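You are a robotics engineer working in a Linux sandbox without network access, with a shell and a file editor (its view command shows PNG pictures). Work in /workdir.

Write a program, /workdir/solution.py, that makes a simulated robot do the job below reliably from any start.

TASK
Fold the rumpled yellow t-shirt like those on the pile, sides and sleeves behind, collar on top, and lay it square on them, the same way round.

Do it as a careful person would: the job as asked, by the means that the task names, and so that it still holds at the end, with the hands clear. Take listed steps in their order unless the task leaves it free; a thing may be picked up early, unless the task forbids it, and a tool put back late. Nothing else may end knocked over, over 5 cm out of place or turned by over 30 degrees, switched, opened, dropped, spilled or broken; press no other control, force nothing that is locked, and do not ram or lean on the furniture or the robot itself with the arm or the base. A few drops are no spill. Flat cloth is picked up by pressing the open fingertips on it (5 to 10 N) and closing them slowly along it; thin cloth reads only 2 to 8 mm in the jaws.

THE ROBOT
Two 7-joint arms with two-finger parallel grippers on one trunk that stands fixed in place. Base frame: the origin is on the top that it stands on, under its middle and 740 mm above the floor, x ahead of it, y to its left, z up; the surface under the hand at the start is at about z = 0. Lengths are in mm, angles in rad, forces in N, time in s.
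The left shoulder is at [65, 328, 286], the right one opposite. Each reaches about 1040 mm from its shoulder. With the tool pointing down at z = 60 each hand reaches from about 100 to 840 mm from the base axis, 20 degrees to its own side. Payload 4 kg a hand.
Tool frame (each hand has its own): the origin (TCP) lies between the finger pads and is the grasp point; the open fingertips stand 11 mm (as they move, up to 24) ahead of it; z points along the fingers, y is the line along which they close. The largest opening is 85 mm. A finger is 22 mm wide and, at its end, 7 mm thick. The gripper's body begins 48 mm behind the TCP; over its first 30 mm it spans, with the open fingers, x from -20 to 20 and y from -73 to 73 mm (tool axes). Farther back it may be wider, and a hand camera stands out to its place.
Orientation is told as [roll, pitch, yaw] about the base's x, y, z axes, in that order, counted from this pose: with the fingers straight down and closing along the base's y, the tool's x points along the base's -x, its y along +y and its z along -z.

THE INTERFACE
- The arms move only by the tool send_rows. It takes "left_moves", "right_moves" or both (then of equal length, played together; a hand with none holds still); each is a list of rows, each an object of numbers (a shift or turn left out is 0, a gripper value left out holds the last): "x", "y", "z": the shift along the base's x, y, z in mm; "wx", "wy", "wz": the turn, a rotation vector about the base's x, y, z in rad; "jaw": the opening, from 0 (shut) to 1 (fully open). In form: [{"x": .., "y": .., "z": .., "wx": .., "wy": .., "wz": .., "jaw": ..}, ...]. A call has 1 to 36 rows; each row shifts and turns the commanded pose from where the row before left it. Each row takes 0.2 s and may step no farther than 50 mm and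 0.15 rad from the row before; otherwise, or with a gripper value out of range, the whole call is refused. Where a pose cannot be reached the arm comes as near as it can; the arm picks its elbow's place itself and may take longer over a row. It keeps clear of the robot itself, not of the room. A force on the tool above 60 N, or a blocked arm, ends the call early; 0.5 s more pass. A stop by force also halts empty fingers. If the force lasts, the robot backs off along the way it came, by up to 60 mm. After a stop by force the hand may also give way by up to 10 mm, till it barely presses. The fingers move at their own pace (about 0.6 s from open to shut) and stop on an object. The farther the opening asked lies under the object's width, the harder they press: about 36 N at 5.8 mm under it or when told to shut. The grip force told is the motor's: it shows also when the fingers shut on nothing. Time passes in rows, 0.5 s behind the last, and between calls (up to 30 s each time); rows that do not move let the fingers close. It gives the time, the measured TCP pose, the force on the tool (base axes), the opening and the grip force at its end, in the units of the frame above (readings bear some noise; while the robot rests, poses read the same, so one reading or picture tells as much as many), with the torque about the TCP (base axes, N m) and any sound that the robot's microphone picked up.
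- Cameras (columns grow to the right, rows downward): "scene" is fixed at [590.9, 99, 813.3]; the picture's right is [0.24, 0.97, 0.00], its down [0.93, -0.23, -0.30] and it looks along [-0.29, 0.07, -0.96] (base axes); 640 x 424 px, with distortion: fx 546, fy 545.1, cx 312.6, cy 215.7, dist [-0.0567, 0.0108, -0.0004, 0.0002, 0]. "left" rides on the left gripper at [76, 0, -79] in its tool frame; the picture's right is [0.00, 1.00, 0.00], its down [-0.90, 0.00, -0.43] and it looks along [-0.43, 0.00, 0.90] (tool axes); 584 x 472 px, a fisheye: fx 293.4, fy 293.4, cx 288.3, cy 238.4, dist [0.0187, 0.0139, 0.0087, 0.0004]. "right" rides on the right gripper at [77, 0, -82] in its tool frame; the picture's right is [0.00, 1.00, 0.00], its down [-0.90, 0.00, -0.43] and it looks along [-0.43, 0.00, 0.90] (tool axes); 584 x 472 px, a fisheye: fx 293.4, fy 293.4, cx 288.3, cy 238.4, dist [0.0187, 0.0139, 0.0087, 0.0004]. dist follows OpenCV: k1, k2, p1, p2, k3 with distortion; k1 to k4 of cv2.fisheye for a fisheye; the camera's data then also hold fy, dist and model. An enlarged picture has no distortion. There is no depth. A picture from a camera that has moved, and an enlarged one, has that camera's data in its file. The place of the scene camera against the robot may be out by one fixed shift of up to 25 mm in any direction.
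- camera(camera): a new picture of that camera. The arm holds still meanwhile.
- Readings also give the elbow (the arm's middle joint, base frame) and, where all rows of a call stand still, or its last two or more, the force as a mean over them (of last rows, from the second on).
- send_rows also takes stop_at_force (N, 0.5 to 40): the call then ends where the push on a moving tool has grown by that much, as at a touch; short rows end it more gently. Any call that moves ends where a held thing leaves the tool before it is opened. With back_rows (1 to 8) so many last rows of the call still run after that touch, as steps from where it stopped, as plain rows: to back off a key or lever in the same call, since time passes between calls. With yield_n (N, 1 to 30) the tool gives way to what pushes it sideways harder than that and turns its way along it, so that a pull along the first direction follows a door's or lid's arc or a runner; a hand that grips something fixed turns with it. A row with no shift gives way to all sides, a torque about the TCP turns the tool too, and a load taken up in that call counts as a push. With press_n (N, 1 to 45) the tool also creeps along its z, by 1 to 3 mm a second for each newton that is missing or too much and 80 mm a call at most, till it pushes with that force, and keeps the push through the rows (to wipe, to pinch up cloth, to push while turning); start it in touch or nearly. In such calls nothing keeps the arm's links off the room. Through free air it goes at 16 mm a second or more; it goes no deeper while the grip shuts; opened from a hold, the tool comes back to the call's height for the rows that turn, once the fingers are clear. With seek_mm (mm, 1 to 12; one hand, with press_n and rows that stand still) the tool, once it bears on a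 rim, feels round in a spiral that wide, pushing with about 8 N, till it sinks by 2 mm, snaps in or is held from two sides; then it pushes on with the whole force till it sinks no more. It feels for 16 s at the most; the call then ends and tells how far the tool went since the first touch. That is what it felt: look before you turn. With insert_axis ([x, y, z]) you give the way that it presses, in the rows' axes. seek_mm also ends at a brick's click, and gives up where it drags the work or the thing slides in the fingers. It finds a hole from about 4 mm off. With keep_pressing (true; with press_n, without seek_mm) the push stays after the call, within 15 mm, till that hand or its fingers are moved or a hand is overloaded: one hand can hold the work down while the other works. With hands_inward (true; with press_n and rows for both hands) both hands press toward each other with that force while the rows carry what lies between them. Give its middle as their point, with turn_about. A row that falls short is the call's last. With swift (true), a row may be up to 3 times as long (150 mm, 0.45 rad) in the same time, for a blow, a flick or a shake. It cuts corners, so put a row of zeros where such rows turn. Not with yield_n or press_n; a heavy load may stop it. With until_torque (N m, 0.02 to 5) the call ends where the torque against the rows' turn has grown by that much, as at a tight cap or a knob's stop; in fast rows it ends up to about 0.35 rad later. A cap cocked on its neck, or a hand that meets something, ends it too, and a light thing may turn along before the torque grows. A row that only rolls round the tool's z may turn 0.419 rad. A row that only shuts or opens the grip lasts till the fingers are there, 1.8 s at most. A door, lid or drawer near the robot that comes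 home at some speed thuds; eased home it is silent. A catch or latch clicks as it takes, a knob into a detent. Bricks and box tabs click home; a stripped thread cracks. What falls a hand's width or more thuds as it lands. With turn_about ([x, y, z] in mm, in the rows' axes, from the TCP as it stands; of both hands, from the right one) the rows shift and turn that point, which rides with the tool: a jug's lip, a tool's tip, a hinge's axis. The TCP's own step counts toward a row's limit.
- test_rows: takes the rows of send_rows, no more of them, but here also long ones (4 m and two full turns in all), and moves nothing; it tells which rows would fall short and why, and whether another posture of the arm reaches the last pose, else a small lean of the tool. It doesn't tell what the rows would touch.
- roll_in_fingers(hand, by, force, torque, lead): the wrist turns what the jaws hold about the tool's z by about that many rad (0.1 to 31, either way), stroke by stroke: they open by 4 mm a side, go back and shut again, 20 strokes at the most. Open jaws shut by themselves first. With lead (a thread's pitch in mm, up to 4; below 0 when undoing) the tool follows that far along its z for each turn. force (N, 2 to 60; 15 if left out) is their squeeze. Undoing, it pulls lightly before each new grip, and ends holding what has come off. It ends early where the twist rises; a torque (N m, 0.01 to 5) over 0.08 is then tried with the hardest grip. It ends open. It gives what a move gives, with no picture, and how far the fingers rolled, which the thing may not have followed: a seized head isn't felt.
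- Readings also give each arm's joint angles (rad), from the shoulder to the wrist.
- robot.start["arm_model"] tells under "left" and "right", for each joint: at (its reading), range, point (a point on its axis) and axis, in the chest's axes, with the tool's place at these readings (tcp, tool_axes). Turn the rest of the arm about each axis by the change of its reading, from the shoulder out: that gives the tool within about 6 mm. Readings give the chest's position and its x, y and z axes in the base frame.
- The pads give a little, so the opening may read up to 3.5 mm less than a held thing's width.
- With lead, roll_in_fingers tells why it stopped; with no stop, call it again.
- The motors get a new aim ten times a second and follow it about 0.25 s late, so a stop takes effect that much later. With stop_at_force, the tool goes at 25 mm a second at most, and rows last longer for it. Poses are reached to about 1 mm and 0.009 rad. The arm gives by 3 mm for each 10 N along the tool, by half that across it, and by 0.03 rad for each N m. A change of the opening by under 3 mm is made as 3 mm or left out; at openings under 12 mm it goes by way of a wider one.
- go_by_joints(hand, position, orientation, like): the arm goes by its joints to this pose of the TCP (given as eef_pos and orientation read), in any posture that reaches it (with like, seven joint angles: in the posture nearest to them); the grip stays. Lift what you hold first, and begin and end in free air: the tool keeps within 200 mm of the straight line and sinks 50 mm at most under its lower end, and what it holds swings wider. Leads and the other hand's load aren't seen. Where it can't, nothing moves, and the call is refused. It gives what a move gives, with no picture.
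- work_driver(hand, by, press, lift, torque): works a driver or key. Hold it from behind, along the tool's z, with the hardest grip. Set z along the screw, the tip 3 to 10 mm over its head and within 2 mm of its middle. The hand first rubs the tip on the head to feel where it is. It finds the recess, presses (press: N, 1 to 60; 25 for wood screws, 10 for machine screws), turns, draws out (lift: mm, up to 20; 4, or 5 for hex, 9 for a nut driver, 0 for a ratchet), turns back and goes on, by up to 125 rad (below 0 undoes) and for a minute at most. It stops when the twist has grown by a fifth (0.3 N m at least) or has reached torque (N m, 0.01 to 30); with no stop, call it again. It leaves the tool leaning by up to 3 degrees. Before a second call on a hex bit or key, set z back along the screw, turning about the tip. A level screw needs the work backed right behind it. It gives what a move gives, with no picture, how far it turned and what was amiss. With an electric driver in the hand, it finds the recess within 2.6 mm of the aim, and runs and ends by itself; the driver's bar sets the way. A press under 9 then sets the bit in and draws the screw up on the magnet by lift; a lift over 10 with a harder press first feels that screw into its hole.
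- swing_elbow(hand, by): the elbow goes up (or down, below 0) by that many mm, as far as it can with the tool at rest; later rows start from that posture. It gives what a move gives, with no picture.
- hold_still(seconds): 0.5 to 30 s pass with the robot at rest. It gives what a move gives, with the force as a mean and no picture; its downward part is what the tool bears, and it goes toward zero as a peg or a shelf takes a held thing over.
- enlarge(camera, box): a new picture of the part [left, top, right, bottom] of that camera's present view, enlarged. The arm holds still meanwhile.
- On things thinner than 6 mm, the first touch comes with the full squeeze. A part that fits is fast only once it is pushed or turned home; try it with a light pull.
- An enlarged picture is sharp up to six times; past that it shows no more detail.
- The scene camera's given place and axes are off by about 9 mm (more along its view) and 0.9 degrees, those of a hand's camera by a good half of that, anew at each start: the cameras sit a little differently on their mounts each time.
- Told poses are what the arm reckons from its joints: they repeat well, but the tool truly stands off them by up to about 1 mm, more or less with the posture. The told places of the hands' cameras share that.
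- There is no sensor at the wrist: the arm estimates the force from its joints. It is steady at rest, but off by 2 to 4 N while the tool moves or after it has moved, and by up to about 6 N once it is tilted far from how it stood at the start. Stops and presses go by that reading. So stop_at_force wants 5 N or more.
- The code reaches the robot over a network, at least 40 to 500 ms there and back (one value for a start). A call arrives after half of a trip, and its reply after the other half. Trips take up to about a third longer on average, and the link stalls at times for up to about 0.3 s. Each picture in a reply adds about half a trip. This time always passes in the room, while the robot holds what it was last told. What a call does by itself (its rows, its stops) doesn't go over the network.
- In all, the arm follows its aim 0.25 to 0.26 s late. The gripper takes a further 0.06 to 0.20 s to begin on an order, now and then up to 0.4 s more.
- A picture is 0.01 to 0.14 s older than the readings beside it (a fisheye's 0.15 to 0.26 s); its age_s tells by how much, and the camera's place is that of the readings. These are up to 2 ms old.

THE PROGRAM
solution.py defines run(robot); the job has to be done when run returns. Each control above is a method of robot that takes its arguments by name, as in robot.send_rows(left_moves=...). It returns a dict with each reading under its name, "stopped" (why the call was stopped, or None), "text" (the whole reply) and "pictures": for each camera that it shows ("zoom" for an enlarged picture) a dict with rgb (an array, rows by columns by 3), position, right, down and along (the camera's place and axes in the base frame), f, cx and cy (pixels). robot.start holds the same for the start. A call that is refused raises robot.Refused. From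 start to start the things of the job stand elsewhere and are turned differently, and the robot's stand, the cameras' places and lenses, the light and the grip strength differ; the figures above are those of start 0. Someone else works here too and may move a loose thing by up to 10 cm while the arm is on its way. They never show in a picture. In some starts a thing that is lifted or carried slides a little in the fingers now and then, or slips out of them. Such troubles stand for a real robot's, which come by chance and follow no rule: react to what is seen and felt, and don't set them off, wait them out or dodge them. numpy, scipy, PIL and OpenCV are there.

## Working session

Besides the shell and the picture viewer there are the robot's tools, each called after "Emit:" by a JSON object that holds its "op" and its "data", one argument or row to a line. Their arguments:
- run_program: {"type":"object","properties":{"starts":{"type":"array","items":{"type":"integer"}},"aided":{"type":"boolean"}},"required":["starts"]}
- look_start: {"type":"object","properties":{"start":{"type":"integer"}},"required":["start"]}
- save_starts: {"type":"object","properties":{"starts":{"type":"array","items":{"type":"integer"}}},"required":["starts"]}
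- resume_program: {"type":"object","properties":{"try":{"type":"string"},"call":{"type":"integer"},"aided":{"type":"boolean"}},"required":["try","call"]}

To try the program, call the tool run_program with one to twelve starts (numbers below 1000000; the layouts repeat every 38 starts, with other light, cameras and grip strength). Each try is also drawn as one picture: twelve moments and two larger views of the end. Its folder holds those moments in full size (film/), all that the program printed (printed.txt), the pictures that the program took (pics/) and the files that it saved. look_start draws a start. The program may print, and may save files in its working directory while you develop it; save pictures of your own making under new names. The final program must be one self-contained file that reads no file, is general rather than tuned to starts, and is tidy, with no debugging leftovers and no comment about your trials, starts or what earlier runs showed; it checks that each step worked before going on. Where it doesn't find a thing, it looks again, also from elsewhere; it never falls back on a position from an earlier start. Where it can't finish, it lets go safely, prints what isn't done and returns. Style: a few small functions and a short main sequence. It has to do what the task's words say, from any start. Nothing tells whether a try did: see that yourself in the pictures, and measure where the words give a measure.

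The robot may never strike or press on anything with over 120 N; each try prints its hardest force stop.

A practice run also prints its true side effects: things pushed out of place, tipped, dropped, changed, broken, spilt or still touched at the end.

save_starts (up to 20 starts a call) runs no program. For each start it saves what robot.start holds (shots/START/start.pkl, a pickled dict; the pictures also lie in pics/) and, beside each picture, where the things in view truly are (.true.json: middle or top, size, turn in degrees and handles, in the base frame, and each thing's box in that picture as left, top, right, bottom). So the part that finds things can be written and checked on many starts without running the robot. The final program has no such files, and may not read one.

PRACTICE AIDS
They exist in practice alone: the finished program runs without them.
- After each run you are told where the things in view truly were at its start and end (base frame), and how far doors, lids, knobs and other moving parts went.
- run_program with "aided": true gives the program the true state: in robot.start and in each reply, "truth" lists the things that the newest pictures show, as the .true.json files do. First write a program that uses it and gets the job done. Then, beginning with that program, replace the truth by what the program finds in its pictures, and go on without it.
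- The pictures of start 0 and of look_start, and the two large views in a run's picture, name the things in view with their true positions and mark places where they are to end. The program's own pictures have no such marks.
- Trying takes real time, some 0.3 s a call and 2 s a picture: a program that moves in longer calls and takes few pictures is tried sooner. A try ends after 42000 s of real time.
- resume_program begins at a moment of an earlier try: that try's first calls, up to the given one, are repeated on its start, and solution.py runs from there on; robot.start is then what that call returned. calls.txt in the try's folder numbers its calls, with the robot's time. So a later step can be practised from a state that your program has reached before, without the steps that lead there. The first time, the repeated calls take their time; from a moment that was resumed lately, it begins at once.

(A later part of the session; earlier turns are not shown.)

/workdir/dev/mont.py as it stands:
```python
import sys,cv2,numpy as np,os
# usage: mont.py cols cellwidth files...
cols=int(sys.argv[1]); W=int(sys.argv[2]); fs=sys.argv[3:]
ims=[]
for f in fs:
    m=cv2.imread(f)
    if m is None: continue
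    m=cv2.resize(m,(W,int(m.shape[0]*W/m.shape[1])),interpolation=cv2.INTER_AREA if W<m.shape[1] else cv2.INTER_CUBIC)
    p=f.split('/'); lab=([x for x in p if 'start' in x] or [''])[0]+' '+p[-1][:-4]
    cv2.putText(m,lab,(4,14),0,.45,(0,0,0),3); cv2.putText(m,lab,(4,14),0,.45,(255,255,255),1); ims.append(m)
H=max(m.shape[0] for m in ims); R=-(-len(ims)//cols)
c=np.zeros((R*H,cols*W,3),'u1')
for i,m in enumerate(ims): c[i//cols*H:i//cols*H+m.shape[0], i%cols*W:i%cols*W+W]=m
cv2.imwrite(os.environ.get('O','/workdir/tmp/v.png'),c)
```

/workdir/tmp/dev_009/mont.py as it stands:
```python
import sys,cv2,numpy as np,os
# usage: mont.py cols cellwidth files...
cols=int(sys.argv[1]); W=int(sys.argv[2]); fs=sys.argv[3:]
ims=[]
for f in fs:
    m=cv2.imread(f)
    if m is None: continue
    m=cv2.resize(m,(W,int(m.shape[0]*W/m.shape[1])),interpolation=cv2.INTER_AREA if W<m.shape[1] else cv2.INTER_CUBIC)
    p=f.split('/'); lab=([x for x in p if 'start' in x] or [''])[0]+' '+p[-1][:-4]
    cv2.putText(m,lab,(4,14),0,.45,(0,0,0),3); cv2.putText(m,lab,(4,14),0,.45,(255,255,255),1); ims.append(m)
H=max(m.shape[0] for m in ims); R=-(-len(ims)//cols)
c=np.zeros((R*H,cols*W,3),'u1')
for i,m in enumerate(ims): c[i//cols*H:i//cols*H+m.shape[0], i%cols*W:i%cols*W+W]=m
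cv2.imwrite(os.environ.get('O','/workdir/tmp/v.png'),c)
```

```bash
cd /workdir/dev; cat p4_plan.py p5_steps.py; cat mk.py
```

```text
# ---------------------------------------------------------------- where to work

SIDES = np.array([-1.0, 1.0])
OUTWARD = np.outer(SIDES, [0, 1])
BITE = 36
NIP = 14
TAB = 55
ONE_HAND = 60


class Bench:
    """The table, the pile, and the site at which the shirt is best spread out and folded."""

    def __init__(self, arms, room, pile):
        self.arms, self.room_map, self.pile = arms, room, pile
        arms.pile = pile
        self.half, self.long = 0.85 * pile.width, 1.92 * pile.long
        self.site = self.best_place(self.flat_room, self.folding_cost)

    def room(self, points):
        cells = np.clip(((points - ORIGIN) / CELL).astype(int), 0, np.array(SHAPE) - 1)
        return self.room_map[cells[..., 0], cells[..., 1]]

    def crowding(self, place, shape, edge_give, pile_give):
        """How badly a shape, given by its left half in shirt sizes, lies over the table's edge or on other things."""
        half = np.array(shape) * [self.long, self.half]
        points = turned(np.vstack([half, half * [1, -1]]), place[..., 2:]) + place[..., None, :2]
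        things = np.vstack([self.arms.posts, self.pile.middle])
        box = np.array([half[:, 0].max() / 2, self.half])
        gaps = np.minimum((abs(turned(things - place[..., None, :2], -place[..., 2:]) - box * [1, 0]) - box).max(-1),
                          length(points[..., None, :] - things).min(-2))
        return (excess(25 - self.room(points), np.tile(edge_give, 2)).sum(-1)
                + excess(60 - self.pile.distance(points), np.tile(pile_give, 2)).max(-1) + excess(80 - gaps.min(-1), 15))

    def flat_room(self, place):
        shape = [[0, 0], [0, 1], [0.2, 1], [0.4, 1], [0.6, 1], [0.72, 1.4], [0.88, 1], [1, 0.35]]
        return self.crowding(place, shape, [30, 15, 40, 40, 25, 50, 70, 110], [8, 8, 12, 15, 15, 25, 15, 15])

    def hem_room(self, place):
        shape = [[0, 0], [0, 1.2], [0.2, 1.1], [0.35, 1], [0.5, 1.2], [0.5, 0]]
        return self.crowding(place, shape, [30, 12, 40, 50, 70, 40], [15] * 6)

    def best_place(self, room, cost):
        """Search for the place of the hem and the collar's direction with the least crowding and cost."""
        chance = np.random.default_rng(0)
        places = chance.uniform([80, -500, -np.pi], [850, 500, np.pi], (30000, 3))
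        to_shoulders = [length(places[:, :2] - arm.foot) for arm in self.arms.arm.values()]
        places = places[np.argsort(room(places) + excess(np.max(to_shoulders, 0) - 720, 50), kind='stable')[:1000]]
        for spread in (50, 25, 12, 6):
            places = places[np.argsort(room(places) + cost(places))[:12]]
            places = np.vstack([places, chance.normal(np.repeat(places, 20, 0), [spread, spread, spread / 250])])
        total = room(places) + cost(places)
        log('place', places[np.argmin(total)] * [1, 1, 57.3], 'room', float(room(places)[np.argmin(total)]), 'total', float(total.min()))  #D
        return places[np.argmin(total)]

    def open_track(self, start, width, place):
        """The track that lays the shirt, held by its sleeves in the frame start, with its hem at a place."""
        run = CFG.get('run', 0.5) * self.long
        return carrying(OUTWARD * width / 2, OUTWARD, start, ahead(place, run), shirt_lay(0.7 * self.long, run, 0))[..., 1:, :, :]

    def hem_track(self, start, place, turn_over=False, width=None):
        """The track that takes the hem's corners, with the frame start between them, and lays the shirt at a place."""
        grips = OUTWARD * (self.half - 0.7 * NIP if width is None else width / 2)
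        return carrying(grips, OUTWARD + [-1 if turn_over else 1, 0], ahead(start, 0, 0 if turn_over else np.pi),
                        ahead(place, NIP, np.pi), shirt_lay(self.long - 6, self.long - 6, CFG.get('tilt', 0.2) + 0.5 * turn_over))

    def packet_track(self, start, size, hands):
        """The track that takes the packet by its fold, with the frame start on it, and lays it turned over on the pile."""
        grips = OUTWARD * (size[1] / 2 - 20) if hands == 2 else np.zeros((1, 2))
        tab = CFG.get('tab', TAB)
        end = ahead(np.r_[self.pile.middle, heading(-self.pile.up)], size[0] / 2 - tab)
        return carrying(grips, grips * 0 + [-1, 0], ahead(start, CFG.get('depth', 24)), end, packet_lay(size[0] - tab, self.pile.top))

    def packet_tracks(self, start, size):
        """The tracks that take the packet to the pile in both hands and in one, and their costs."""
        two, one = (self.packet_track(start, size, hands) for hands in (2, 1))
        return (two, one), np.array([awkward(self.arms, two), awkward(self.arms, one) + ONE_HAND])

    def folding_cost(self, place, parts=False):
        """How awkward all steps from laying the shirt out to stacking it are at a place."""
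        line = self.pile.width / 2
        steps = [self.hem_track(place, place)[..., :3:-1, :, :]]
        for side in SIDES:
            grips = np.array([[30, self.half - BITE], [0.66 * self.long, 1.05 * self.half]]) * [1, side]
            steps.append(placed(folding(grips, grips * [1, -1] + [0, 2 * line * side], grips * 0 + [0, 1], 10, 4), place))
        grips = OUTWARD * (line - 20) + [BITE, 0]
        steps.append(placed(folding(grips, grips + [0.76 * self.long, 0], grips * 0 + [1, 0], 18, 4), place))
        carries = self.packet_tracks(ahead(place, self.long - self.pile.long), np.array([self.pile.long, 2 * line]))[1]
        costs = [awkward(self.arms, step) for step in steps] + [carries.min(0)]
        if parts: return costs + list(carries)  #D
        return sum(costs)

    def regrip_costs(self, place):
        """How awkward it is to pinch the hem's corners at a place, with either choice of hands."""
        track = self.hem_track(ahead(place, 0.7 * NIP), place)[..., :2, :, :]
        return np.array([cost for _, cost in ways(self.arms, track)])


# ---------------------------------------------------------------- handling cloth

def pinch(arms, paths, outs, jaw, steady):
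    """Press the open fingers on the cloth's edge and close them. When steady, the inner finger stays put."""
    def opened(share, lift=0):
        aims = {}
        for (hand, path), out in zip(paths.items(), outs):
            closing = left_of(toward(path[0, 3]))
            slide = steady * 42 * jaw * share * closing * np.sign(closing @ out)
            aims[hand] = path[0] + [*slide, lift, 0, 0, 0, jaw * share]
        return aims
    if not (arms.travel(opened(1, 100)) and arms.move(opened(1))):
        raise Trouble('the hands did not get to the cloth')
    arms.move(*map(opened, [1] * 5 + list(np.linspace(1, 0, 12 if steady else 5)[1:])), press_n=7)
    if not all(map(arms.holds, paths)):
        raise Trouble('a pinch missed the cloth')


def follow(arms, paths, step=46):
    """Take the held cloth along the paths, leaving out a station that an arm can't get to."""
    stations = [dict(zip(paths, aims)) for aims in zip(*paths.values())][1:]
    while stations and not arms.move(*stations, step=step) and not arms.now['stopped']:
        gaps = [sum(length(aim[:3] - arms.at(h)[:3]) for h, aim in station.items()) for station in stations]
        stations = stations[np.argmin(gaps) + 1:]
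    if arms.now['stopped'] or not all(map(arms.holds, paths)):
        raise Trouble(arms.now['stopped'] or 'the cloth slipped from the fingers')


def let_go(arms, hands, jaw=0.35):
    """Open the fingers a little and draw them out the way they point, then up."""
    back = {h: 40 * arms.turn(h).apply([0, 0, 1]) for h in hands}
    arms.move(*({h: arms.at(h, share * back[h] + [0, 0, lift], jaw=jaw) for h in hands}
                for share, lift in ((0, 0), (1, 0), (1, 90))))


def shift_cloth(arms, track, jaw=0.55, steady=True, step=46):
    """Pinch at the start of a track, follow it and let go."""
    paths = easiest(arms, track)
    log('track', __import__('inspect').stack()[1].function, float(awkward(arms, track)), *[f'{h}: {np.round(p[0], 2).tolist()} -> {np.round(p[-1], 2).tolist()}' for h, p in paths.items()])  #D
    pinch(arms, paths, toward(track[0, :, 3] - np.pi / 2), jaw, steady)
    follow(arms, paths, step=step)
    let_go(arms, paths, jaw - 0.2)


def frame_between(grips):
    """The frame midway between two grips, with the second on its left."""
    return np.r_[grips.mean(0), heading(grips[1] - grips[0]) - np.pi / 2]


# ---------------------------------------------------------------- spreading the shirt out

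def far_corners(bench, shirt):
    """Grips at the two corners of the outline that lie farthest apart, and their outward directions."""
    found = corners(shirt.outline)
    found = found[bench.room(shirt.outline[found]) > 10]
    if len(found) < 2:
        raise Trouble('the shirt shows no corners')
    gaps = length(shirt.outline[found, None] - shirt.outline[None, found])
    pair = found[list(np.unravel_index(np.argmax(gaps), gaps.shape))]
    outs = bends(shirt.outline)[1][pair]
    return shirt.outline[pair] - BITE * outs, outs


def open_out(bench, shirt):
    """Lift the shirt by two corners, draw it taut and lay it down, so that the hem lies free."""
    arms = bench.arms
    grips, outs = far_corners(bench, shirt)
    wide = grips.mean(0) + unit(grips - grips.mean(0)) * max(length(grips[1] - grips[0]) / 2, 130)
    paths = easiest(arms, pose([grips, wide], [[PINCH_HEIGHT], [106]], heading(outs) + np.pi / 2))
    log('tips', grips, outs, *paths)  #D
    pinch(arms, paths, outs, 0.55, True)
    follow(arms, paths)

    def abreast(width):
        return {h: pose([450, side * width / 2], 376, np.pi) for h, side in zip(HANDS, (1, -1))}
    arms.move(abreast(length(wide[1] - wide[0]) + 20))
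    arms.move(abreast(600), stop_at_force=6)
    width = length(arms.at('left')[:2] - arms.at('right')[:2]) - 25

    def laying(place):
        return ways(arms, bench.open_track(np.array([450, 0, np.pi]), width, place))[0]
    place = bench.best_place(bench.hem_room, lambda place: laying(place)[1] + bench.regrip_costs(place).sum(0))
    paths = laying(place)[0]
    arms.move(abreast(width))
    follow(arms, paths)
    let_go(arms, HANDS)
    shirt.see(ahead(place, 0.35 * bench.long)[:2])


def lay_out(bench, shirt, turn_over):
    """Lay the shirt by its hem: at the site, or else where the hands can change places. Tells which."""
    arms, rim = bench.arms, shirt.rim
    tips = rim[[np.argmax(np.where(rim[:, 0] < 100, side * rim[:, 1] - rim[:, 0], -np.inf)) for side in SIDES]]
    grips = shirt.point(tips - NIP * unit(OUTWARD - [1, 0]))
    start, width = frame_between(grips), length(grips[1] - grips[0]) + CFG.get('taut', 4)

    def cost(place):
        return awkward(arms, bench.hem_track(start, place, turn_over, width))
    place = bench.site
    direct = not turn_over and cost(place) < awkward(arms, bench.hem_track(place, place)) + 15
    if not direct:
        place = bench.best_place(lambda p: bench.hem_room(p) + bench.flat_room(p), lambda p: cost(p) + bench.regrip_costs(p).sum(0))
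    shift_cloth(arms, bench.hem_track(start, place, turn_over, width), steady=False)
    shirt.see(ahead(place, 0.45 * bench.long)[:2])
    return direct


def shoulders(bench, shirt):
    """How far from the hem the shoulders lie; it is reckoned where they hang over the table's edge."""
    if bench.room(shirt.point([[shirt.ends(y)[1], y] for y in (-55, 55)])).max() < 12:
        return bench.long
    return shirt.rim[:, 0].max()


def spread(bench, shirt):
    """Get the shirt to lie flat and face down at the site."""
    by_hem = at_site = False
    for _ in range(CFG.get('tries', 6)):
        fill = shirt.find_hem(1.7 * bench.half, bench.room)
        face_up = by_hem and shirt.shows_print()
        if at_site and fill > 0.93 and not face_up and shoulders(bench, shirt) > 0.92 * bench.long:
            return
        by_hem = at_site = False
        try:
            if fill < 0.88:
                open_out(bench, shirt)
            else:
                at_site, by_hem = lay_out(bench, shirt, face_up), True
        except Trouble as why:
            log('TROUBLE', why)  #D
            let_go(bench.arms, HANDS)
            shirt.see()
    raise Trouble('the shirt does not come to lie flat')


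# ---------------------------------------------------------------- folding and stacking

BODY = np.arange(40.0, 221, 20)


def fold(bench, shirt, grips, ends, outs, land, pull=0.0):
    """Fold the cloth from grips over to ends, both in the shirt's frame. A higher arch first pulls the shirt back."""
    track = folding(grips, ends, outs, land)
    if pull:
        track[0, :, 0] += pull
        track[2, :, 2] = length(ends - grips) / 2
        track, shirt.place = np.delete(track, 1, 0), ahead(shirt.place, -pull)
    shift_cloth(bench.arms, placed(track, shirt.place))


def side_grips(bench, shirt, side, line):
    """Grips on the body and on the sleeve, where these lie well beyond the line, and their outward directions."""
    along, beyond = shirt.rim[:, 0], side * shirt.rim[:, 1] - line
    free = (bench.room(shirt.outline) > 15) & (bench.pile.distance(shirt.outline) > 38) & (beyond > 22) & (along > 28)
    grips, outs = [], []
    for part, slope, follow_rim in ((along < 0.45 * bench.long, -0.2, 0), (along > 0.5 * bench.long, 0.3, 1)):
        if np.any(free & part):
            best = np.argmax(np.where(free & part, beyond + slope * along, -np.inf))
            outs.append(unit([0, side] + follow_rim * bends(shirt.rim)[1][best]))
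            grips.append(shirt.rim[best] - (BITE - 3) * outs[-1])
    return np.array(grips), np.array(outs)


def fold_side(bench, shirt, side, line, levels=BODY):
    """Fold one side with its sleeve on to the back, about a line that far from the middle."""
    other = int(side < 0)
    before = np.array([shirt.edges(level)[other] for level in levels])
    for _ in range(3):
        grips, outs = side_grips(bench, shirt, side, line)
        if not len(grips):
            return
        ends = np.column_stack([grips[:, 0], side * np.minimum(2 * (line - CFG.get('bulge', 3)) - side * grips[:, 1], side * grips[:, 1] - 30)])
        log('side', side, grips, ends)  #D
        try:
            fold(bench, shirt, grips, ends, outs, 10 if levels is BODY else 22)
        except Trouble as why:
            log('TROUBLE', why)  #D
            let_go(bench.arms, HANDS)
        shirt.see()
        shirt.align(levels, [shirt.edges(level)[other] for level in levels] - before)
        log('edges', [shirt.edges(v).round().tolist() for v in (15, 60, 120, 200, 270, 330, 380)], shirt.ends(0))  #D


def centre(bench, shirt):
    """Set the frame's x on the flat shirt's middle line, through the body and, where it shows, the neck."""
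    middles = [shirt.edges(level).mean() for level in BODY]
    top = shirt.rim[:, 0].max()
    if shoulders(bench, shirt) == top:
        shirt.align([*BODY, *[top - 25] * 5], [*middles, *[shirt.edges(top - 25).mean()] * 5])
    else:
        shirt.align(BODY, middles)


def fold_sides(bench, shirt):
    """Fold both sides in, so that the shirt is as wide as the pile."""
    line = bench.pile.width / 2
    centre(bench, shirt)
    log('flat', shirt.place * [1, 1, 57.3], shirt.edges(120), shirt.ends(0), shirt.rim[:, 0].max())  #D
    fold_side(bench, shirt, -1, line)
    folded = np.median([shirt.edges(level)[0] for level in BODY])
    fold_side(bench, shirt, 1, line + np.clip(folded + line, -15, 15) / 2)


def fold_half(bench, shirt):
    """Fold the hem up to the shoulders, so that the shirt is as long as the pile."""
    levels = np.linspace(40, min(shirt.ends(0)[1] - 50, 340), 12)
    shirt.align(levels, np.clip([shirt.edges(level) for level in levels], -110, 110).mean(1))
    across = SIDES * (bench.pile.width / 2 - 22)
    grips = np.array([[shirt.ends(y)[0] + BITE, y] for y in across])
    top = shoulders(bench, shirt)
    crease = top - bench.pile.long
    pull = next((p for p in range(0, 200, 10) if bench.room(shirt.point([[top - 15 - p, y] for y in across])).min() > 0), 200)
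    ends = np.column_stack([[2 * crease - BITE - CFG.get('loss', 14)] * 2, across])
    log('half', shirt.place * [1, 1, 57.3], grips, ends, float(pull))  #D
    fold(bench, shirt, grips, ends, np.array([[-1.0, 0]] * 2), 18, pull)
    shirt.see(shirt.point([crease + bench.pile.long / 2, 0]), 10)
    shirt.place = ahead(shirt.place, shirt.ends(0)[0])
    log('packet', shirt.rim.min(0), shirt.rim.max(0), [shirt.ends(v).round().tolist() for v in (-70, 0, 70)])  #D


def stack(bench, shirt):
    """Take the packet by its fold and lay it, turned over, on the pile."""
    arms = bench.arms
    bench.pile = arms.pile = Pile(find(arms, PILE, bench.pile.middle, bench.pile.top)[0])
    across = np.arange(-60, 61, 15)
    slope, crease = np.polyfit(across, [shirt.ends(y)[0] for y in across], 1)
    long = shirt.rim[:, 0].max() - crease
    right, left = np.median([shirt.edges(crease + share * long) for share in (0.15, 0.3, 0.45, 0.6, 0.75)], 0)
    start = np.r_[shirt.point([crease, (right + left) / 2]), shirt.place[2] - np.arctan(slope) / 2]
    tracks, costs = bench.packet_tracks(start, [long, left - right])
    log('carry', costs, float(slope), long, left - right)  #D
    shift_cloth(arms, tracks[np.argmin(costs)], CFG.get('pjaw', 0.75), False, 30)
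    shirt.see(bench.pile.middle, bench.pile.top + 12)
    shirt.place = np.r_[bench.pile.middle, heading(bench.pile.up)]
    log('end', shirt.rim.min(0), shirt.rim.max(0), 'fill', float(area(shirt.mask) / np.prod(np.ptp(shirt.rim, axis=0)))); truth('end', arms.seen)  #D
    end_pictures(arms, bench.pile)  #D


def survey(arms):
    """Find the shirt, the pile and the table's edges."""
    shirt = Shirt(arms)
    for hand in HANDS:
        calibrate(arms, hand, shirt.middle)
    pics = [pic for spot in SURVEY for pic in look(arms, spot)]
    seen = patch(pics, PILE, 30)
    pile = Pile(find(arms, PILE, GRID[seen].mean(0) if seen.any() else SURVEY[0], 30)[0])
    bench = Bench(arms, table_room(pics, arms.posts), pile)
    log('costs', np.array(bench.folding_cost(bench.site, True))); show_bench(bench, pics)  #D
    return bench, shirt


def run(robot):
    configure(robot)  #D
    arms = Arms(robot)
    arms.unwind()
    try:
        bench, shirt = survey(arms)
        shirt.see()
        spread(bench, shirt)
        fold_sides(bench, shirt)
        fold_half(bench, shirt)
        for side in SIDES:
            fold_side(bench, shirt, side, bench.pile.width / 2, BODY / 2)
        stack(bench, shirt)
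    except Trouble as why:
        print('Not done:', why)
        log('TROUBLE', why)  #D
        let_go(arms, [h for h in HANDS if arms.holds(h)] or HANDS)
        shirt.see()  #D
    except Exception:  #D
        log('CRASH', __import__('traceback').format_exc())  #D
import sys,pickle
# mk.py "{start: cfg, ...}"  -> solution.py with a debug lookup of settings by start
cfg=eval(sys.argv[1]) if len(sys.argv)>1 else {}
keys={}
for s,c in cfg.items():
    d=pickle.load(open(f'/workdir/shots/{s}/start.pkl','rb'))
    keys[round(float(d['pictures']['scene']['position'][0]*7+d['pictures']['scene']['position'][1]))]=c
assert len(keys)==len(cfg)
src=''.join(open('/workdir/dev/'+f).read() for f in ('p1_vision.py','p0_debug.py','p2_motion.py','p3_look.py','p4_plan.py','p5_steps.py'))
src+=f"\n\ndef configure(robot):\n    p=robot.start['pictures']['scene']['position']\n    CFG.update({keys}.get(round(float(p[0]*7+p[1])),{{}})); log('cfg', CFG)\n"
open('/workdir/solution.py','w').write(src)
```

```bash
cd /workdir/dev; python3 mk.py "{}"; cd ../tmp; timeout 500 python3 mock.py 1 2>&1 | tail -5
```

```text
packet [-0.08, -92.51] [220.42, 93.08] [[-0.0, 219.0], [0.0, 208.0], [0.0, 219.0]]
carry [2.84, 60.1] 0.0 220.37 184.67
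track stack 2.84 right: [399.08, -138.08, 5.0, 1.21, 0.0, 0.0, 0.0] -> [595.19, 257.66, 58.0, 1.57, -0.13, 0.52, 0.0] left: [449.47, -2.47, 5.0, 4.36, 0.0, 0.0, 0.0] -> [595.19, 402.34, 58.0, 4.71, -0.48, 0.02, 0.0]
end [-110.0, -92.0] [111.23, 92.0] fill 0.96
rows 1466
```

Emit:
{"op": "run_program", "data": {
  "starts": [1,7,9,17,8,0,28,3,13,11,2,37],
  "aided": true
}}

```text
start 1: the program ran to its end; ended at 291 s after 111 calls; force stops 0; side effects: none; picture: runs/012_start1/film.png
truly, at the start (base frame, mm): yellow t-shirt middle [508.0, -63.0, 32.0], its own corners (two of the hem, then the upper outer ends) [[428.0, -61.0, 1.0], [501.0, -59.0, 1.0], [550.0, -165.0, 1.0], [459.0, 18.0, 1.0]], the middle of its top edge [590.0, -92.0, 5.0], 21% lying open; folded green t-shirt middle [537.0, 327.0, 31.0], turned 91.0 degrees; folded blue t-shirt middle [526.0, 334.0, 10.0], turned 89.0 degrees
truly, at the end (base frame, mm): yellow t-shirt middle [549.0, 332.0, 57.0], its own corners (two of the hem, then the upper outer ends) [[486.0, 280.0, 53.0], [460.0, 426.0, 52.0], [531.0, 385.0, 57.0], [531.0, 305.0, 47.0]], the middle of its top edge [431.0, 359.0, 43.0], 27% lying open

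start 7: the program ran to its end; ended at 300 s after 114 calls; force stops 0; side effects: none; picture: runs/012_start7/film.png
truly, at the start (base frame, mm): yellow t-shirt middle [540.0, -66.0, 32.0], its own corners (two of the hem, then the upper outer ends) [[463.0, -88.0, 1.0], [533.0, -64.0, 1.0], [609.0, -152.0, 1.0], [470.0, -3.0, 1.0]], the middle of its top edge [627.0, -70.0, 5.0], 21% lying open; folded green t-shirt middle [537.0, 326.0, 31.0], turned 91.0 degrees; folded blue t-shirt middle [526.0, 334.0, 10.0], turned 89.0 degrees
truly, at the end (base frame, mm): yellow t-shirt middle [540.0, 329.0, 56.0], its own corners (two of the hem, then the upper outer ends) [[449.0, 293.0, 50.0], [462.0, 371.0, 47.0], [519.0, 373.0, 62.0], [548.0, 321.0, 46.0]], the middle of its top edge [418.0, 320.0, 35.0], 27% lying open

start 9: the program ran to its end; ended at 304 s after 111 calls; force stops 0; side effects: none; picture: runs/012_start9/film.png
truly, at the start (base frame, mm): yellow t-shirt middle [413.0, 35.0, 32.0], its own corners (two of the hem, then the upper outer ends) [[336.0, 19.0, 1.0], [406.0, 38.0, 1.0], [478.0, -54.0, 1.0], [347.0, 103.0, 1.0]], the middle of its top edge [500.0, 26.0, 5.0], 21% lying open; folded green t-shirt middle [487.0, 377.0, 31.0], turned 91.0 degrees; folded blue t-shirt middle [476.0, 384.0, 10.0], turned 89.0 degrees
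truly, at the end (base frame, mm): yellow t-shirt middle [479.0, 378.0, 55.0], its own corners (two of the hem, then the upper outer ends) [[376.0, 315.0, 44.0], [396.0, 437.0, 47.0], [483.0, 425.0, 53.0], [479.0, 344.0, 53.0]], the middle of its top edge [367.0, 385.0, 33.0], 27% lying open

start 17: the program ran to its end; ended at 271 s after 111 calls; force stops 0; side effects: none; picture: runs/012_start17/film.png
truly, at the start (base frame, mm): yellow t-shirt middle [461.0, -48.0, 32.0], its own corners (two of the hem, then the upper outer ends) [[387.0, -20.0, 1.0], [457.0, -42.0, 1.0], [466.0, -158.0, 1.0], [443.0, 45.0, 1.0]], the middle of its top edge [529.0, -103.0, 5.0], 21% lying open; folded green t-shirt middle [487.0, 377.0, 31.0], turned 91.0 degrees; folded blue t-shirt middle [476.0, 384.0, 10.0], turned 89.0 degrees
truly, at the end (base frame, mm): yellow t-shirt middle [482.0, 383.0, 57.0], its own corners (two of the hem, then the upper outer ends) [[408.0, 317.0, 46.0], [421.0, 451.0, 51.0], [471.0, 439.0, 65.0], [476.0, 371.0, 47.0]], the middle of its top edge [365.0, 393.0, 26.0], 26% lying open

start 8: the program ran to its end; ended at 284 s after 115 calls; force stops 0; side effects: none; picture: runs/012_start8/film.png
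truly, at the start (base frame, mm): yellow t-shirt middle [415.0, -3.0, 32.0], its own corners (two of the hem, then the upper outer ends) [[336.0, -8.0, 1.0], [408.0, 1.0, 1.0], [465.0, -101.0, 1.0], [359.0, 74.0, 1.0]], the middle of its top edge [499.0, -25.0, 5.0], 20% lying open; folded green t-shirt middle [387.0, 377.0, 31.0], turned 91.0 degrees; folded blue t-shirt middle [376.0, 384.0, 10.0], turned 89.0 degrees
truly, at the end (base frame, mm): yellow t-shirt middle [390.0, 379.0, 56.0], its own corners (two of the hem, then the upper outer ends) [[307.0, 340.0, 49.0], [321.0, 453.0, 59.0], [366.0, 422.0, 52.0], [371.0, 361.0, 50.0]], the middle of its top edge [275.0, 394.0, 43.0], 27% lying open

start 0: the program ran to its end; ended at 325 s after 120 calls; force stops 0; side effects: none; picture: runs/012_start0/film.png
truly, at the start (base frame, mm): yellow t-shirt middle [493.0, 134.0, 32.0], its own corners (two of the hem, then the upper outer ends) [[433.0, 82.0, 1.0], [486.0, 133.0, 1.0], [592.0, 85.0, 1.0], [403.0, 162.0, 1.0]], the middle of its top edge [574.0, 166.0, 5.0], 21% lying open; folded green t-shirt middle [290.0, 399.0, 31.0], turned 136.0 degrees; folded blue t-shirt middle [277.0, 396.0, 10.0], turned 134.0 degrees
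truly, at the end (base frame, mm): yellow t-shirt middle [391.0, 56.0, 5.0], its own corners (two of the hem, then the upper outer ends) [[255.0, -139.0, 27.0], [186.0, 131.0, 31.0], [449.0, 229.0, 8.0], [527.0, -97.0, 2.0]], the middle of its top edge [574.0, 116.0, 2.0], 86% lying open; folded green t-shirt middle [290.0, 399.0, 31.0], turned 136.0 degrees; folded blue t-shirt middle [277.0, 396.0, 10.0], turned 134.0 degrees
Not done: the shirt does not come to lie flat

start 28: the program ran to its end; ended at 429 s after 153 calls; force stops 0; side effects: none; picture: runs/012_start28/film.png
truly, at the start (base frame, mm): yellow t-shirt middle [451.0, 190.0, 32.0], its own corners (two of the hem, then the upper outer ends) [[426.0, 115.0, 1.0], [445.0, 185.0, 1.0], [561.0, 200.0, 1.0], [359.0, 167.0, 1.0]], the middle of its top edge [502.0, 260.0, 5.0], 21% lying open; folded green t-shirt middle [255.0, 434.0, 31.0], turned 136.0 degrees; folded blue t-shirt middle [242.0, 432.0, 10.0], turned 134.0 degrees
truly, at the end (base frame, mm): yellow t-shirt middle [254.0, 434.0, 55.0], its own corners (two of the hem, then the upper outer ends) [[275.0, 313.0, 22.0], [139.0, 461.0, 41.0], [143.0, 461.0, 68.0], [211.0, 427.0, 47.0]], the middle of its top edge [181.0, 336.0, 33.0], 31% lying open

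start 3: the program ran to its end; ended at 346 s after 114 calls; force stops 0; side effects: none; picture: runs/012_start3/film.png
truly, at the start (base frame, mm): yellow t-shirt middle [535.0, -74.0, 32.0], its own corners (two of the hem, then the upper outer ends) [[487.0, -11.0, 1.0], [534.0, -67.0, 1.0], [480.0, -170.0, 1.0], [568.0, 14.0, 1.0]], the middle of its top edge [563.0, -157.0, 5.0], 21% lying open
truly, at the end (base frame, mm): yellow t-shirt middle [754.0, 207.0, 57.0], its own corners (two of the hem, then the upper outer ends) [[656.0, 237.0, 47.0], [750.0, 314.0, 47.0], [783.0, 255.0, 61.0], [731.0, 201.0, 52.0]], the middle of its top edge [660.0, 276.0, 38.0], 27% lying open

start 13: the program ran to its end; ended at 265 s after 104 calls; force stops 0; side effects: none; picture: runs/012_start13/film.png
truly, at the start (base frame, mm): yellow t-shirt middle [541.0, -187.0, 32.0], its own corners (two of the hem, then the upper outer ends) [[511.0, -113.0, 1.0], [542.0, -179.0, 1.0], [463.0, -265.0, 1.0], [596.0, -110.0, 1.0]], the middle of its top edge [546.0, -273.0, 5.0], 21% lying open
truly, at the end (base frame, mm): yellow t-shirt middle [370.0, -73.0, 15.0], its own corners (two of the hem, then the upper outer ends) [[271.0, -63.0, 36.0], [339.0, -184.0, 24.0], [403.0, -128.0, 19.0], [376.0, -46.0, 13.0]], the middle of its top edge [277.0, -120.0, 2.0], 26% lying open
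Not done: the hands did not get to the cloth

start 11: the program ran to its end; ended at 326 s after 121 calls; force stops 0; side effects: none; picture: runs/012_start11/film.png
truly, at the start (base frame, mm): yellow t-shirt middle [329.0, 83.0, 32.0], its own corners (two of the hem, then the upper outer ends) [[250.0, 86.0, 1.0], [323.0, 87.0, 1.0], [368.0, -20.0, 1.0], [282.0, 165.0, 1.0]], the middle of its top edge [410.0, 52.0, 5.0], 20% lying open; folded green t-shirt middle [287.0, 377.0, 31.0], turned 91.0 degrees; folded blue t-shirt middle [276.0, 384.0, 10.0], turned 89.0 degrees
truly, at the end (base frame, mm): yellow t-shirt middle [295.0, 368.0, 56.0], its own corners (two of the hem, then the upper outer ends) [[249.0, 307.0, 43.0], [254.0, 422.0, 45.0], [245.0, 327.0, 49.0], [251.0, 395.0, 60.0]], the middle of its top edge [167.0, 372.0, 28.0], 29% lying open

start 2: the program ran to its end; ended at 292 s after 119 calls; force stops 0; side effects: none; picture: runs/012_start2/film.png
truly, at the start (base frame, mm): yellow t-shirt middle [310.0, 95.0, 32.0], its own corners (two of the hem, then the upper outer ends) [[237.0, 127.0, 1.0], [305.0, 101.0, 1.0], [308.0, -16.0, 1.0], [296.0, 188.0, 1.0]], the middle of its top edge [374.0, 36.0, 5.0], 21% lying open; folded green t-shirt middle [540.0, 276.0, 31.0], turned 46.0 degrees; folded blue t-shirt middle [538.0, 289.0, 10.0], turned 44.0 degrees
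truly, at the end (base frame, mm): yellow t-shirt middle [542.0, 253.0, 54.0], its own corners (two of the hem, then the upper outer ends) [[463.0, 248.0, 46.0], [546.0, 331.0, 47.0], [522.0, 297.0, 48.0], [491.0, 264.0, 50.0]], the middle of its top edge [437.0, 333.0, 42.0], 31% lying open

start 37: the program ran to its end; ended at 291 s after 111 calls; force stops 0; side effects: none; picture: runs/012_start37/film.png
truly, at the start (base frame, mm): yellow t-shirt middle [331.0, 132.0, 32.0], its own corners (two of the hem, then the upper outer ends) [[296.0, 204.0, 1.0], [331.0, 140.0, 1.0], [259.0, 48.0, 1.0], [380.0, 213.0, 1.0]], the middle of its top edge [343.0, 46.0, 5.0], 21% lying open; folded green t-shirt middle [611.0, 346.0, 31.0], turned 46.0 degrees; folded blue t-shirt middle [608.0, 359.0, 10.0], turned 44.0 degrees
truly, at the end (base frame, mm): yellow t-shirt middle [607.0, 340.0, 55.0], its own corners (two of the hem, then the upper outer ends) [[518.0, 370.0, 49.0], [590.0, 437.0, 49.0], [582.0, 344.0, 63.0], [543.0, 282.0, 48.0]], the middle of its top edge [513.0, 419.0, 38.0], 29% lying open
```

```bash
cd /workdir; python3 dev/mont.py 4 400 $(for s in 1 7 9 17 8 28 3 11 2 37; do echo runs/012_start$s/z_end.png; done); for s in 1 7 9 17 8 0 28 3 13 11 2 37; do echo == $s; grep -E "^(hem|print|flat|edges|half|packet|carry|end|TROUBLE|CRASH|pile)" runs/012_start$s/log.txt | cut -c1-200; done
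```

```text
== 1
pile [535.66, 326.01] 183.28 221.57 44.0 -178.78
hem 0 [0.0, 0.0, 0.0] [0.0, 0.0] 607.87
hem 0.91 [339.9, 175.44, -93.01] [-162.29, 157.73] 285.67
hem 0.93 [200.48, 16.6, -21.0] [-160.12, 161.09] 414.17
print 0.0
flat [200.85, 15.72, -18.52] [-160.84, 158.98] [3.46, 412.73] 413.4
edges [[-83.0, 116.0], [-89.0, 151.0], [-83.0, 158.0], [-82.0, 167.0], [-80.0, 190.0], [-88.0, 204.0], [-88.0, 150.0]] [9.75, 417.78]
edges [[-91.0, 98.0], [-85.0, 91.0], [-84.0, 94.0], [-81.0, 99.0], [-77.0, 105.0], [-84.0, 103.0], [-81.0, 101.0]] [4.66, 414.78]
half [199.3, 26.52, -19.97] [[32.54, -69.64], [43.61, 69.64]] [[337.14, -69.64], [337.14, 69.64]] 0.0
packet [-0.3, -99.68] [216.3, 113.41] [[2.0, 196.0], [0.0, 214.0], [-0.0, 204.0]]
pile [536.34, 327.85] 181.68 221.15 44.0 -177.61
carry [2.85, 60.09] -0.01 215.91 192.71
end [-110.22, -106.88] [123.44, 93.9] fill 0.85
== 7
pile [536.79, 327.12] 182.85 222.15 40.0 -177.61
hem 0 [0.0, 0.0, 0.0] [0.0, 0.0] 649.99
hem 0.97 [283.24, 151.39, -84.01] [-156.89, 158.99] 265.34
hem 0.96 [203.17, 17.49, -18.0] [-159.94, 158.66] 427.83
print 0.0
flat [202.2, 14.85, -16.91] [-158.9, 159.76] [0.0, 413.8] 428.88
edges [[-83.0, 138.0], [-84.0, 157.0], [-86.0, 159.0], [-84.0, 159.0], [-83.0, 194.0], [-86.0, 191.0], [-88.0, 171.0]] [2.37, 417.46]
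edges [[-82.0, 87.0], [-84.0, 90.0], [-85.0, 95.0], [-85.0, 97.0], [-84.0, 90.0], [-87.0, 86.0], [-88.0, 84.0]] [1.24, 416.82]
half [199.34, 19.1, -17.26] [[36.24, -69.42], [38.2, 69.42]] [[370.68, -69.42], [370.68, 69.42]] 0.0
packet [-0.29, -92.75] [217.22, 95.53] [[1.0, 198.0], [0.0, 201.0], [1.0, 209.0]]
pile [537.46, 325.9] 183.18 221.3 40.0 -178.75
carry [2.81, 60.09] 0.01 216.6 181.6
end [-100.3, -94.31] [128.52, 91.7] fill 0.9
== 9
pile [484.74, 376.06] 187.07 219.82 48.0 -178.78
hem 0 [0.0, 0.0, 0.0] [0.0, 0.0] 519.99
hem 0.97 [351.62, 184.27, -84.01] [-161.33, 160.91] 277.42
hem 0.98 [200.72, 21.22, -19.5] [-159.86, 158.76] 436.52
print 0.0
flat [201.73, 21.83, -19.95] [-160.53, 159.74] [0.58, 422.47] 435.41
edges [[-82.0, 151.0], [-78.0, 158.0], [-81.0, 159.0], [-89.0, 160.0], [-89.0, 186.0], [-93.0, 191.0], [-95.0, 176.0]] [1.91, 426.67]
edges [[-81.0, 97.0], [-79.0, 104.0], [-81.0, 105.0], [-90.0, 103.0], [-89.0, 96.0], [-93.0, 89.0], [-92.0, 88.0]] [0.85, 431.57]
half [199.19, 40.22, -22.56] [[40.85, -71.53], [33.72, 71.53]] [[395.76, -71.53], [395.76, 71.53]] 0.0
packet [-1.7, -99.58] [218.9, 95.71] [[7.0, 215.0], [-0.0, 208.0], [2.0, 207.0]]
pile [484.02, 377.31] 185.07 221.25 48.0 -178.03
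carry [2.81, 60.09] -0.06 217.55 191.06
end [-102.67, -98.95] [129.69, 107.21] fill 0.84
== 17
pile [486.28, 376.01] 183.49 222.8 40.0 -178.78
hem 0 [0.0, 0.0, 0.0] [0.0, 0.0] 551.96
hem 0.91 [347.31, 171.56, -91.51] [-154.82, 153.48] 290.39
hem 0.94 [199.34, 10.84, -18.0] [-157.63, 156.91] 414.78
print 0.0
flat [205.31, 6.59, -16.14] [-156.19, 158.01] [1.67, 395.6] 406.99
edges [[-75.0, 147.0], [-77.0, 157.0], [-82.0, 157.0], [-83.0, 160.0], [-80.0, 188.0], [-86.0, 192.0], [-87.0, 136.0]] [12.71, 403.87]
edges [[-76.0, 96.0], [-78.0, 93.0], [-80.0, 94.0], [-83.0, 97.0], [-82.0, 93.0], [-85.0, 88.0], [-87.0, 85.0]] [12.49, 405.17]
half [197.17, 21.35, -18.35] [[37.06, -69.75], [42.33, 69.75]] [[332.47, -69.75], [332.47, 69.75]] 0.0
packet [-2.38, -94.47] [211.64, 96.01] [[4.0, 194.0], [-0.0, 204.0], [-2.0, 211.0]]
pile [485.64, 376.08] 183.54 221.58 40.0 -178.81
carry [2.73, 60.09] -0.05 211.52 181.49
end [-94.06, -96.5] [130.22, 87.85] fill 0.9
== 8
pile [385.64, 375.01] 185.36 221.65 44.0 -178.78
hem 0 [0.0, 0.0, 0.0] [0.0, 0.0] 515.87
hem 0.91 [345.48, 175.46, -93.01] [-160.67, 156.11] 289.81
hem 0.94 [180.32, 19.52, -21.0] [-161.7, 163.54] 418.88
print 0.0
flat [186.31, 17.48, -19.16] [-161.26, 161.15] [2.52, 407.72] 412.16
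edges [[-82.0, -17.0], [-89.0, 155.0], [-90.0, 159.0], [-87.0, 165.0], [-82.0, 191.0], [-88.0, 202.0], [-91.0, 160.0]] [19.2, 422.48]
edges [[-83.0, 78.0], [-88.0, 83.0], [-89.0, 87.0], [-87.0, 90.0], [-84.0, 90.0], [-88.0, 91.0], [-90.0, 88.0]] [17.1, 418.53]
half [165.66, 19.16, -18.79] [[35.8, -70.68], [53.36, 70.68]] [[365.54, -70.68], [365.54, 70.68]] 0.0
packet [-0.61, -97.28] [214.52, 96.5] [[2.0, 196.0], [-0.0, 207.0], [2.0, 211.0]]
pile [386.59, 375.9] 184.93 221.98 44.0 -177.61
carry [1.96, 60.09] -0.01 214.39 186.93
end [-101.27, -95.22] [119.77, 94.56] fill 0.92
== 0
pile [291.85, 403.38] 184.02 220.67 36.0 -132.51
hem 0 [0.0, 0.0, 0.0] [0.0, 0.0] 615.87
hem 0.81 [346.97, -116.86, 99.01] [-131.44, 193.88] 206.3
hem 0.97 [264.41, -171.37, 81.01] [-156.22, 156.42] 299.79
hem 0.96 [210.4, -1.71, 15.0] [-154.3, 154.74] 431.59
print 1320.0
hem 0.94 [391.45, -221.24, 94.51] [-151.11, 152.12] 396.27
print 0.0
hem 0.97 [357.74, -199.57, 73.51] [-156.74, 155.22] 399.75
print 0.0
TROUBLE the shirt does not come to lie flat
== 28
pile [255.53, 434.65] 187.44 223.41 40.0 -133.32
hem 0 [0.0, 0.0, 0.0] [0.0, 0.0] 577.95
hem 0.97 [346.53, 154.33, -85.51] [-157.58, 158.41] 284.96
hem 0.97 [210.19, -8.93, 15.0] [-156.9, 158.5] 433.43
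print 1420.0
hem 0.92 [352.06, -231.8, 93.01] [-155.19, 158.91] 406.96
print 0.0
hem 0.92 [314.3, -186.32, 78.01] [-157.1, 157.48] 422.82
print 0.0
hem 0.93 [209.62, -23.59, 21.0] [-155.55, 156.4] 418.96
print 0.0
flat [212.48, -28.24, 23.72] [-155.72, 157.26] [7.21, 406.8] 420.8
edges [[-92.0, 120.0], [-79.0, 152.0], [-85.0, 156.0], [-87.0, 155.0], [-86.0, 167.0], [-88.0, 179.0], [-89.0, 158.0]] [14.32, 413.08]
edges [[-95.0, 80.0], [-79.0, 99.0], [-85.0, 99.0], [-86.0, 103.0], [-86.0, 109.0], [-87.0, 116.0], [-88.0, 96.0]] [11.28, 409.45]
half [205.01, -21.4, 23.22] [[30.13, -71.72], [51.65, 71.72]] [[351.06, -71.72], [351.06, 71.72]] 0.0
packet [-0.18, -103.6] [229.67, 110.62] [[3.0, 215.0], [-0.0, 215.0], [1.0, 211.0]]
pile [255.03, 435.09] 186.25 223.46 40.0 -133.26
carry [8.01, 60.48] -0.02 229.16 199.44
end [-104.47, -114.02] [129.37, 108.68] fill 0.85
== 3
pile [756.41, 203.13] 185.72 224.41 36.0 136.4
hem 0 [0.0, 0.0, 0.0] [0.0, 0.0] 626.0
hem 0.98 [364.0, -152.0, 90.01] [-158.0, 156.0] 279.87
hem 0.96 [198.28, 15.09, -18.0] [-158.14, 156.16] 432.34
print 0.0
flat [197.12, 12.05, -17.03] [-156.78, 157.94] [0.04, 419.01] 433.25
edges [[-84.0, 131.0], [-87.0, 162.0], [-87.0, 159.0], [-88.0, 156.0], [-87.0, 162.0], [-85.0, 185.0], [-79.0, 164.0]] [2.42, 425.57]
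edges [[-85.0, 92.0], [-85.0, 94.0], [-88.0, 99.0], [-87.0, 99.0], [-87.0, 94.0], [-87.0, 89.0], [-85.0, 86.0]] [2.69, 423.22]
half [192.33, 18.39, -17.96] [[35.89, -70.86], [44.09, 70.86]] [[376.45, -70.86], [376.45, 70.86]] 0.0
packet [-0.0, -95.23] [216.57, 97.47] [[3.0, 205.0], [-0.0, 204.0], [3.0, 207.0]]
pile [756.92, 202.27] 186.47 222.57 36.0 135.83
carry [5.02, 62.06] 0.01 215.47 184.0
end [-100.98, -102.04] [123.96, 94.81] fill 0.9
== 13
pile [882.4, -190.98] 183.88 223.53 36.0 92.86
hem 0 [0.0, 0.0, 0.0] [0.0, 0.0] 633.99
hem 0.97 [296.11, 150.11, -84.01] [-154.05, 154.1] 260.92
hem 0.97 [640.56, 86.59, -151.51] [-154.27, 154.5] 428.04
print 0.0
flat [638.32, 87.83, -150.29] [-155.5, 155.39] [1.37, 415.65] 427.87
edges [[-78.0, 144.0], [-80.0, 156.0], [-80.0, 155.0], [-79.0, 156.0], [-81.0, 168.0], [-79.0, 185.0], [-80.0, 160.0]] [3.47, 426.34]
edges [[-79.0, 68.0], [-81.0, 80.0], [-79.0, 91.0], [-80.0, 96.0], [-83.0, 92.0], [-83.0, 91.0], [-85.0, 85.0]] [3.13, 426.71]
half [649.28, 94.77, -148.54] [[41.71, -69.94], [50.23, 69.94]] [[387.24, -69.94], [387.24, 69.94]] 0.0
packet [-1.33, -96.01] [212.16, 93.63] [[5.0, 204.0], [-0.0, 201.0], [1.0, 196.0]]
pile [881.19, -190.79] 182.88 223.23 36.0 92.86
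carry [12.64, 60.8] -0.05 211.25 178.54
TROUBLE the hands did not get to the cloth
== 11
pile [288.42, 376.53] 184.65 223.08 44.0 -178.75
hem 0 [0.0, 0.0, 0.0] [0.0, 0.0] 426.0
hem 0.95 [256.27, 141.05, -84.01] [-151.16, 152.41] 254.75
hem 0.95 [132.27, 0.52, -10.5] [-154.07, 153.27] 406.01
print 0.0
flat [132.38, 0.88, -10.59] [-156.15, 155.06] [0.7, 387.01] 406.01
edges [[-91.0, 144.0], [-88.0, 153.0], [-87.0, 155.0], [-85.0, 158.0], [-82.0, 176.0], [-79.0, 261.0], [-76.0, 54.0]] [2.07, 383.33]
edges [[-86.0, 86.0], [-88.0, 83.0], [-87.0, 85.0], [-85.0, 83.0], [-82.0, 84.0], [-78.0, 82.0], [-74.0, 93.0]] [2.03, 385.28]
half [130.03, -0.97, -11.12] [[38.13, -70.33], [35.76, 70.33]] [[360.47, -70.33], [360.47, 70.33]] 50.0
packet [-1.37, -95.25] [223.93, 92.44] [[5.0, 224.0], [-0.0, 207.0], [-1.0, 208.0]]
pile [287.0, 375.0] 184.0 222.0 44.0 180.0
carry [2.3, 60.17] -0.03 223.07 172.4
end [-112.99, -92.96] [124.6, 101.0] fill 0.92
== 2
pile [545.5, 275.64] 184.93 222.95 36.0 136.64
hem 0 [0.0, 0.0, 0.0] [0.0, 0.0] 394.0
hem 0.98 [296.15, 123.87, -90.01] [-154.24, 155.85] 253.85
hem 0.97 [239.92, 132.53, -39.0] [-156.13, 156.19] 377.01
print 24.0
flat [239.93, 132.56, -39.21] [-155.96, 156.5] [0.0, 345.3] 376.42
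edges [[-77.0, 147.0], [-79.0, 157.0], [-83.0, 157.0], [-82.0, 156.0], [-81.0, 175.0], [-102.0, 209.0], [152.0, 174.0]] [1.0, 367.3]
edges [[-78.0, 101.0], [-80.0, 102.0], [-82.0, 102.0], [-83.0, 102.0], [-81.0, 101.0], [-99.0, 104.0], [0.0, 0.0]] [0.34, 350.93]
half [242.95, 136.24, -39.79] [[40.24, -70.46], [39.12, 70.46]] [[360.23, -70.46], [360.23, 70.46]] 100.0
packet [-0.0, -103.44] [242.02, 97.05] [[14.0, 224.0], [-0.0, 225.0], [5.0, 230.0]]
pile [544.82, 274.33] 186.41 222.39 36.0 135.86
carry [4.74, 60.11] -0.08 238.11 191.22
end [-119.72, -91.84] [117.01, 117.76] fill 0.9
== 37
pile [614.27, 345.55] 185.94 223.9 36.0 136.47
hem 0 [0.0, 0.0, 0.0] [0.0, 0.0] 421.99
hem 0.97 [276.99, 156.15, -82.51] [-154.42, 156.97] 264.04
hem 0.97 [154.96, 2.92, 16.5] [-156.34, 157.91] 432.13
print 0.0
flat [155.5, 1.8, 17.24] [-157.46, 158.13] [0.0, 420.01] 431.43
edges [[-85.0, 152.0], [-87.0, 160.0], [-88.0, 157.0], [-89.0, 158.0], [-85.0, 211.0], [-86.0, 231.0], [-98.0, 169.0]] [0.46, 421.06]
edges [[-87.0, 90.0], [-87.0, 91.0], [-88.0, 93.0], [-88.0, 96.0], [-86.0, 94.0], [-84.0, 97.0], [-95.0, 97.0]] [0.21, 422.75]
half [154.88, -2.83, 17.15] [[37.55, -70.97], [36.92, 70.97]] [[368.71, -70.97], [368.71, 70.97]] 0.0
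packet [-0.41, -102.99] [218.37, 95.3] [[2.0, 205.0], [0.0, 207.0], [3.0, 212.0]]
pile [614.72, 346.34] 185.37 222.63 36.0 137.49
carry [3.55, 60.57] 0.0 217.65 186.8
end [-102.91, -95.97] [130.04, 112.3] fill 0.86
```

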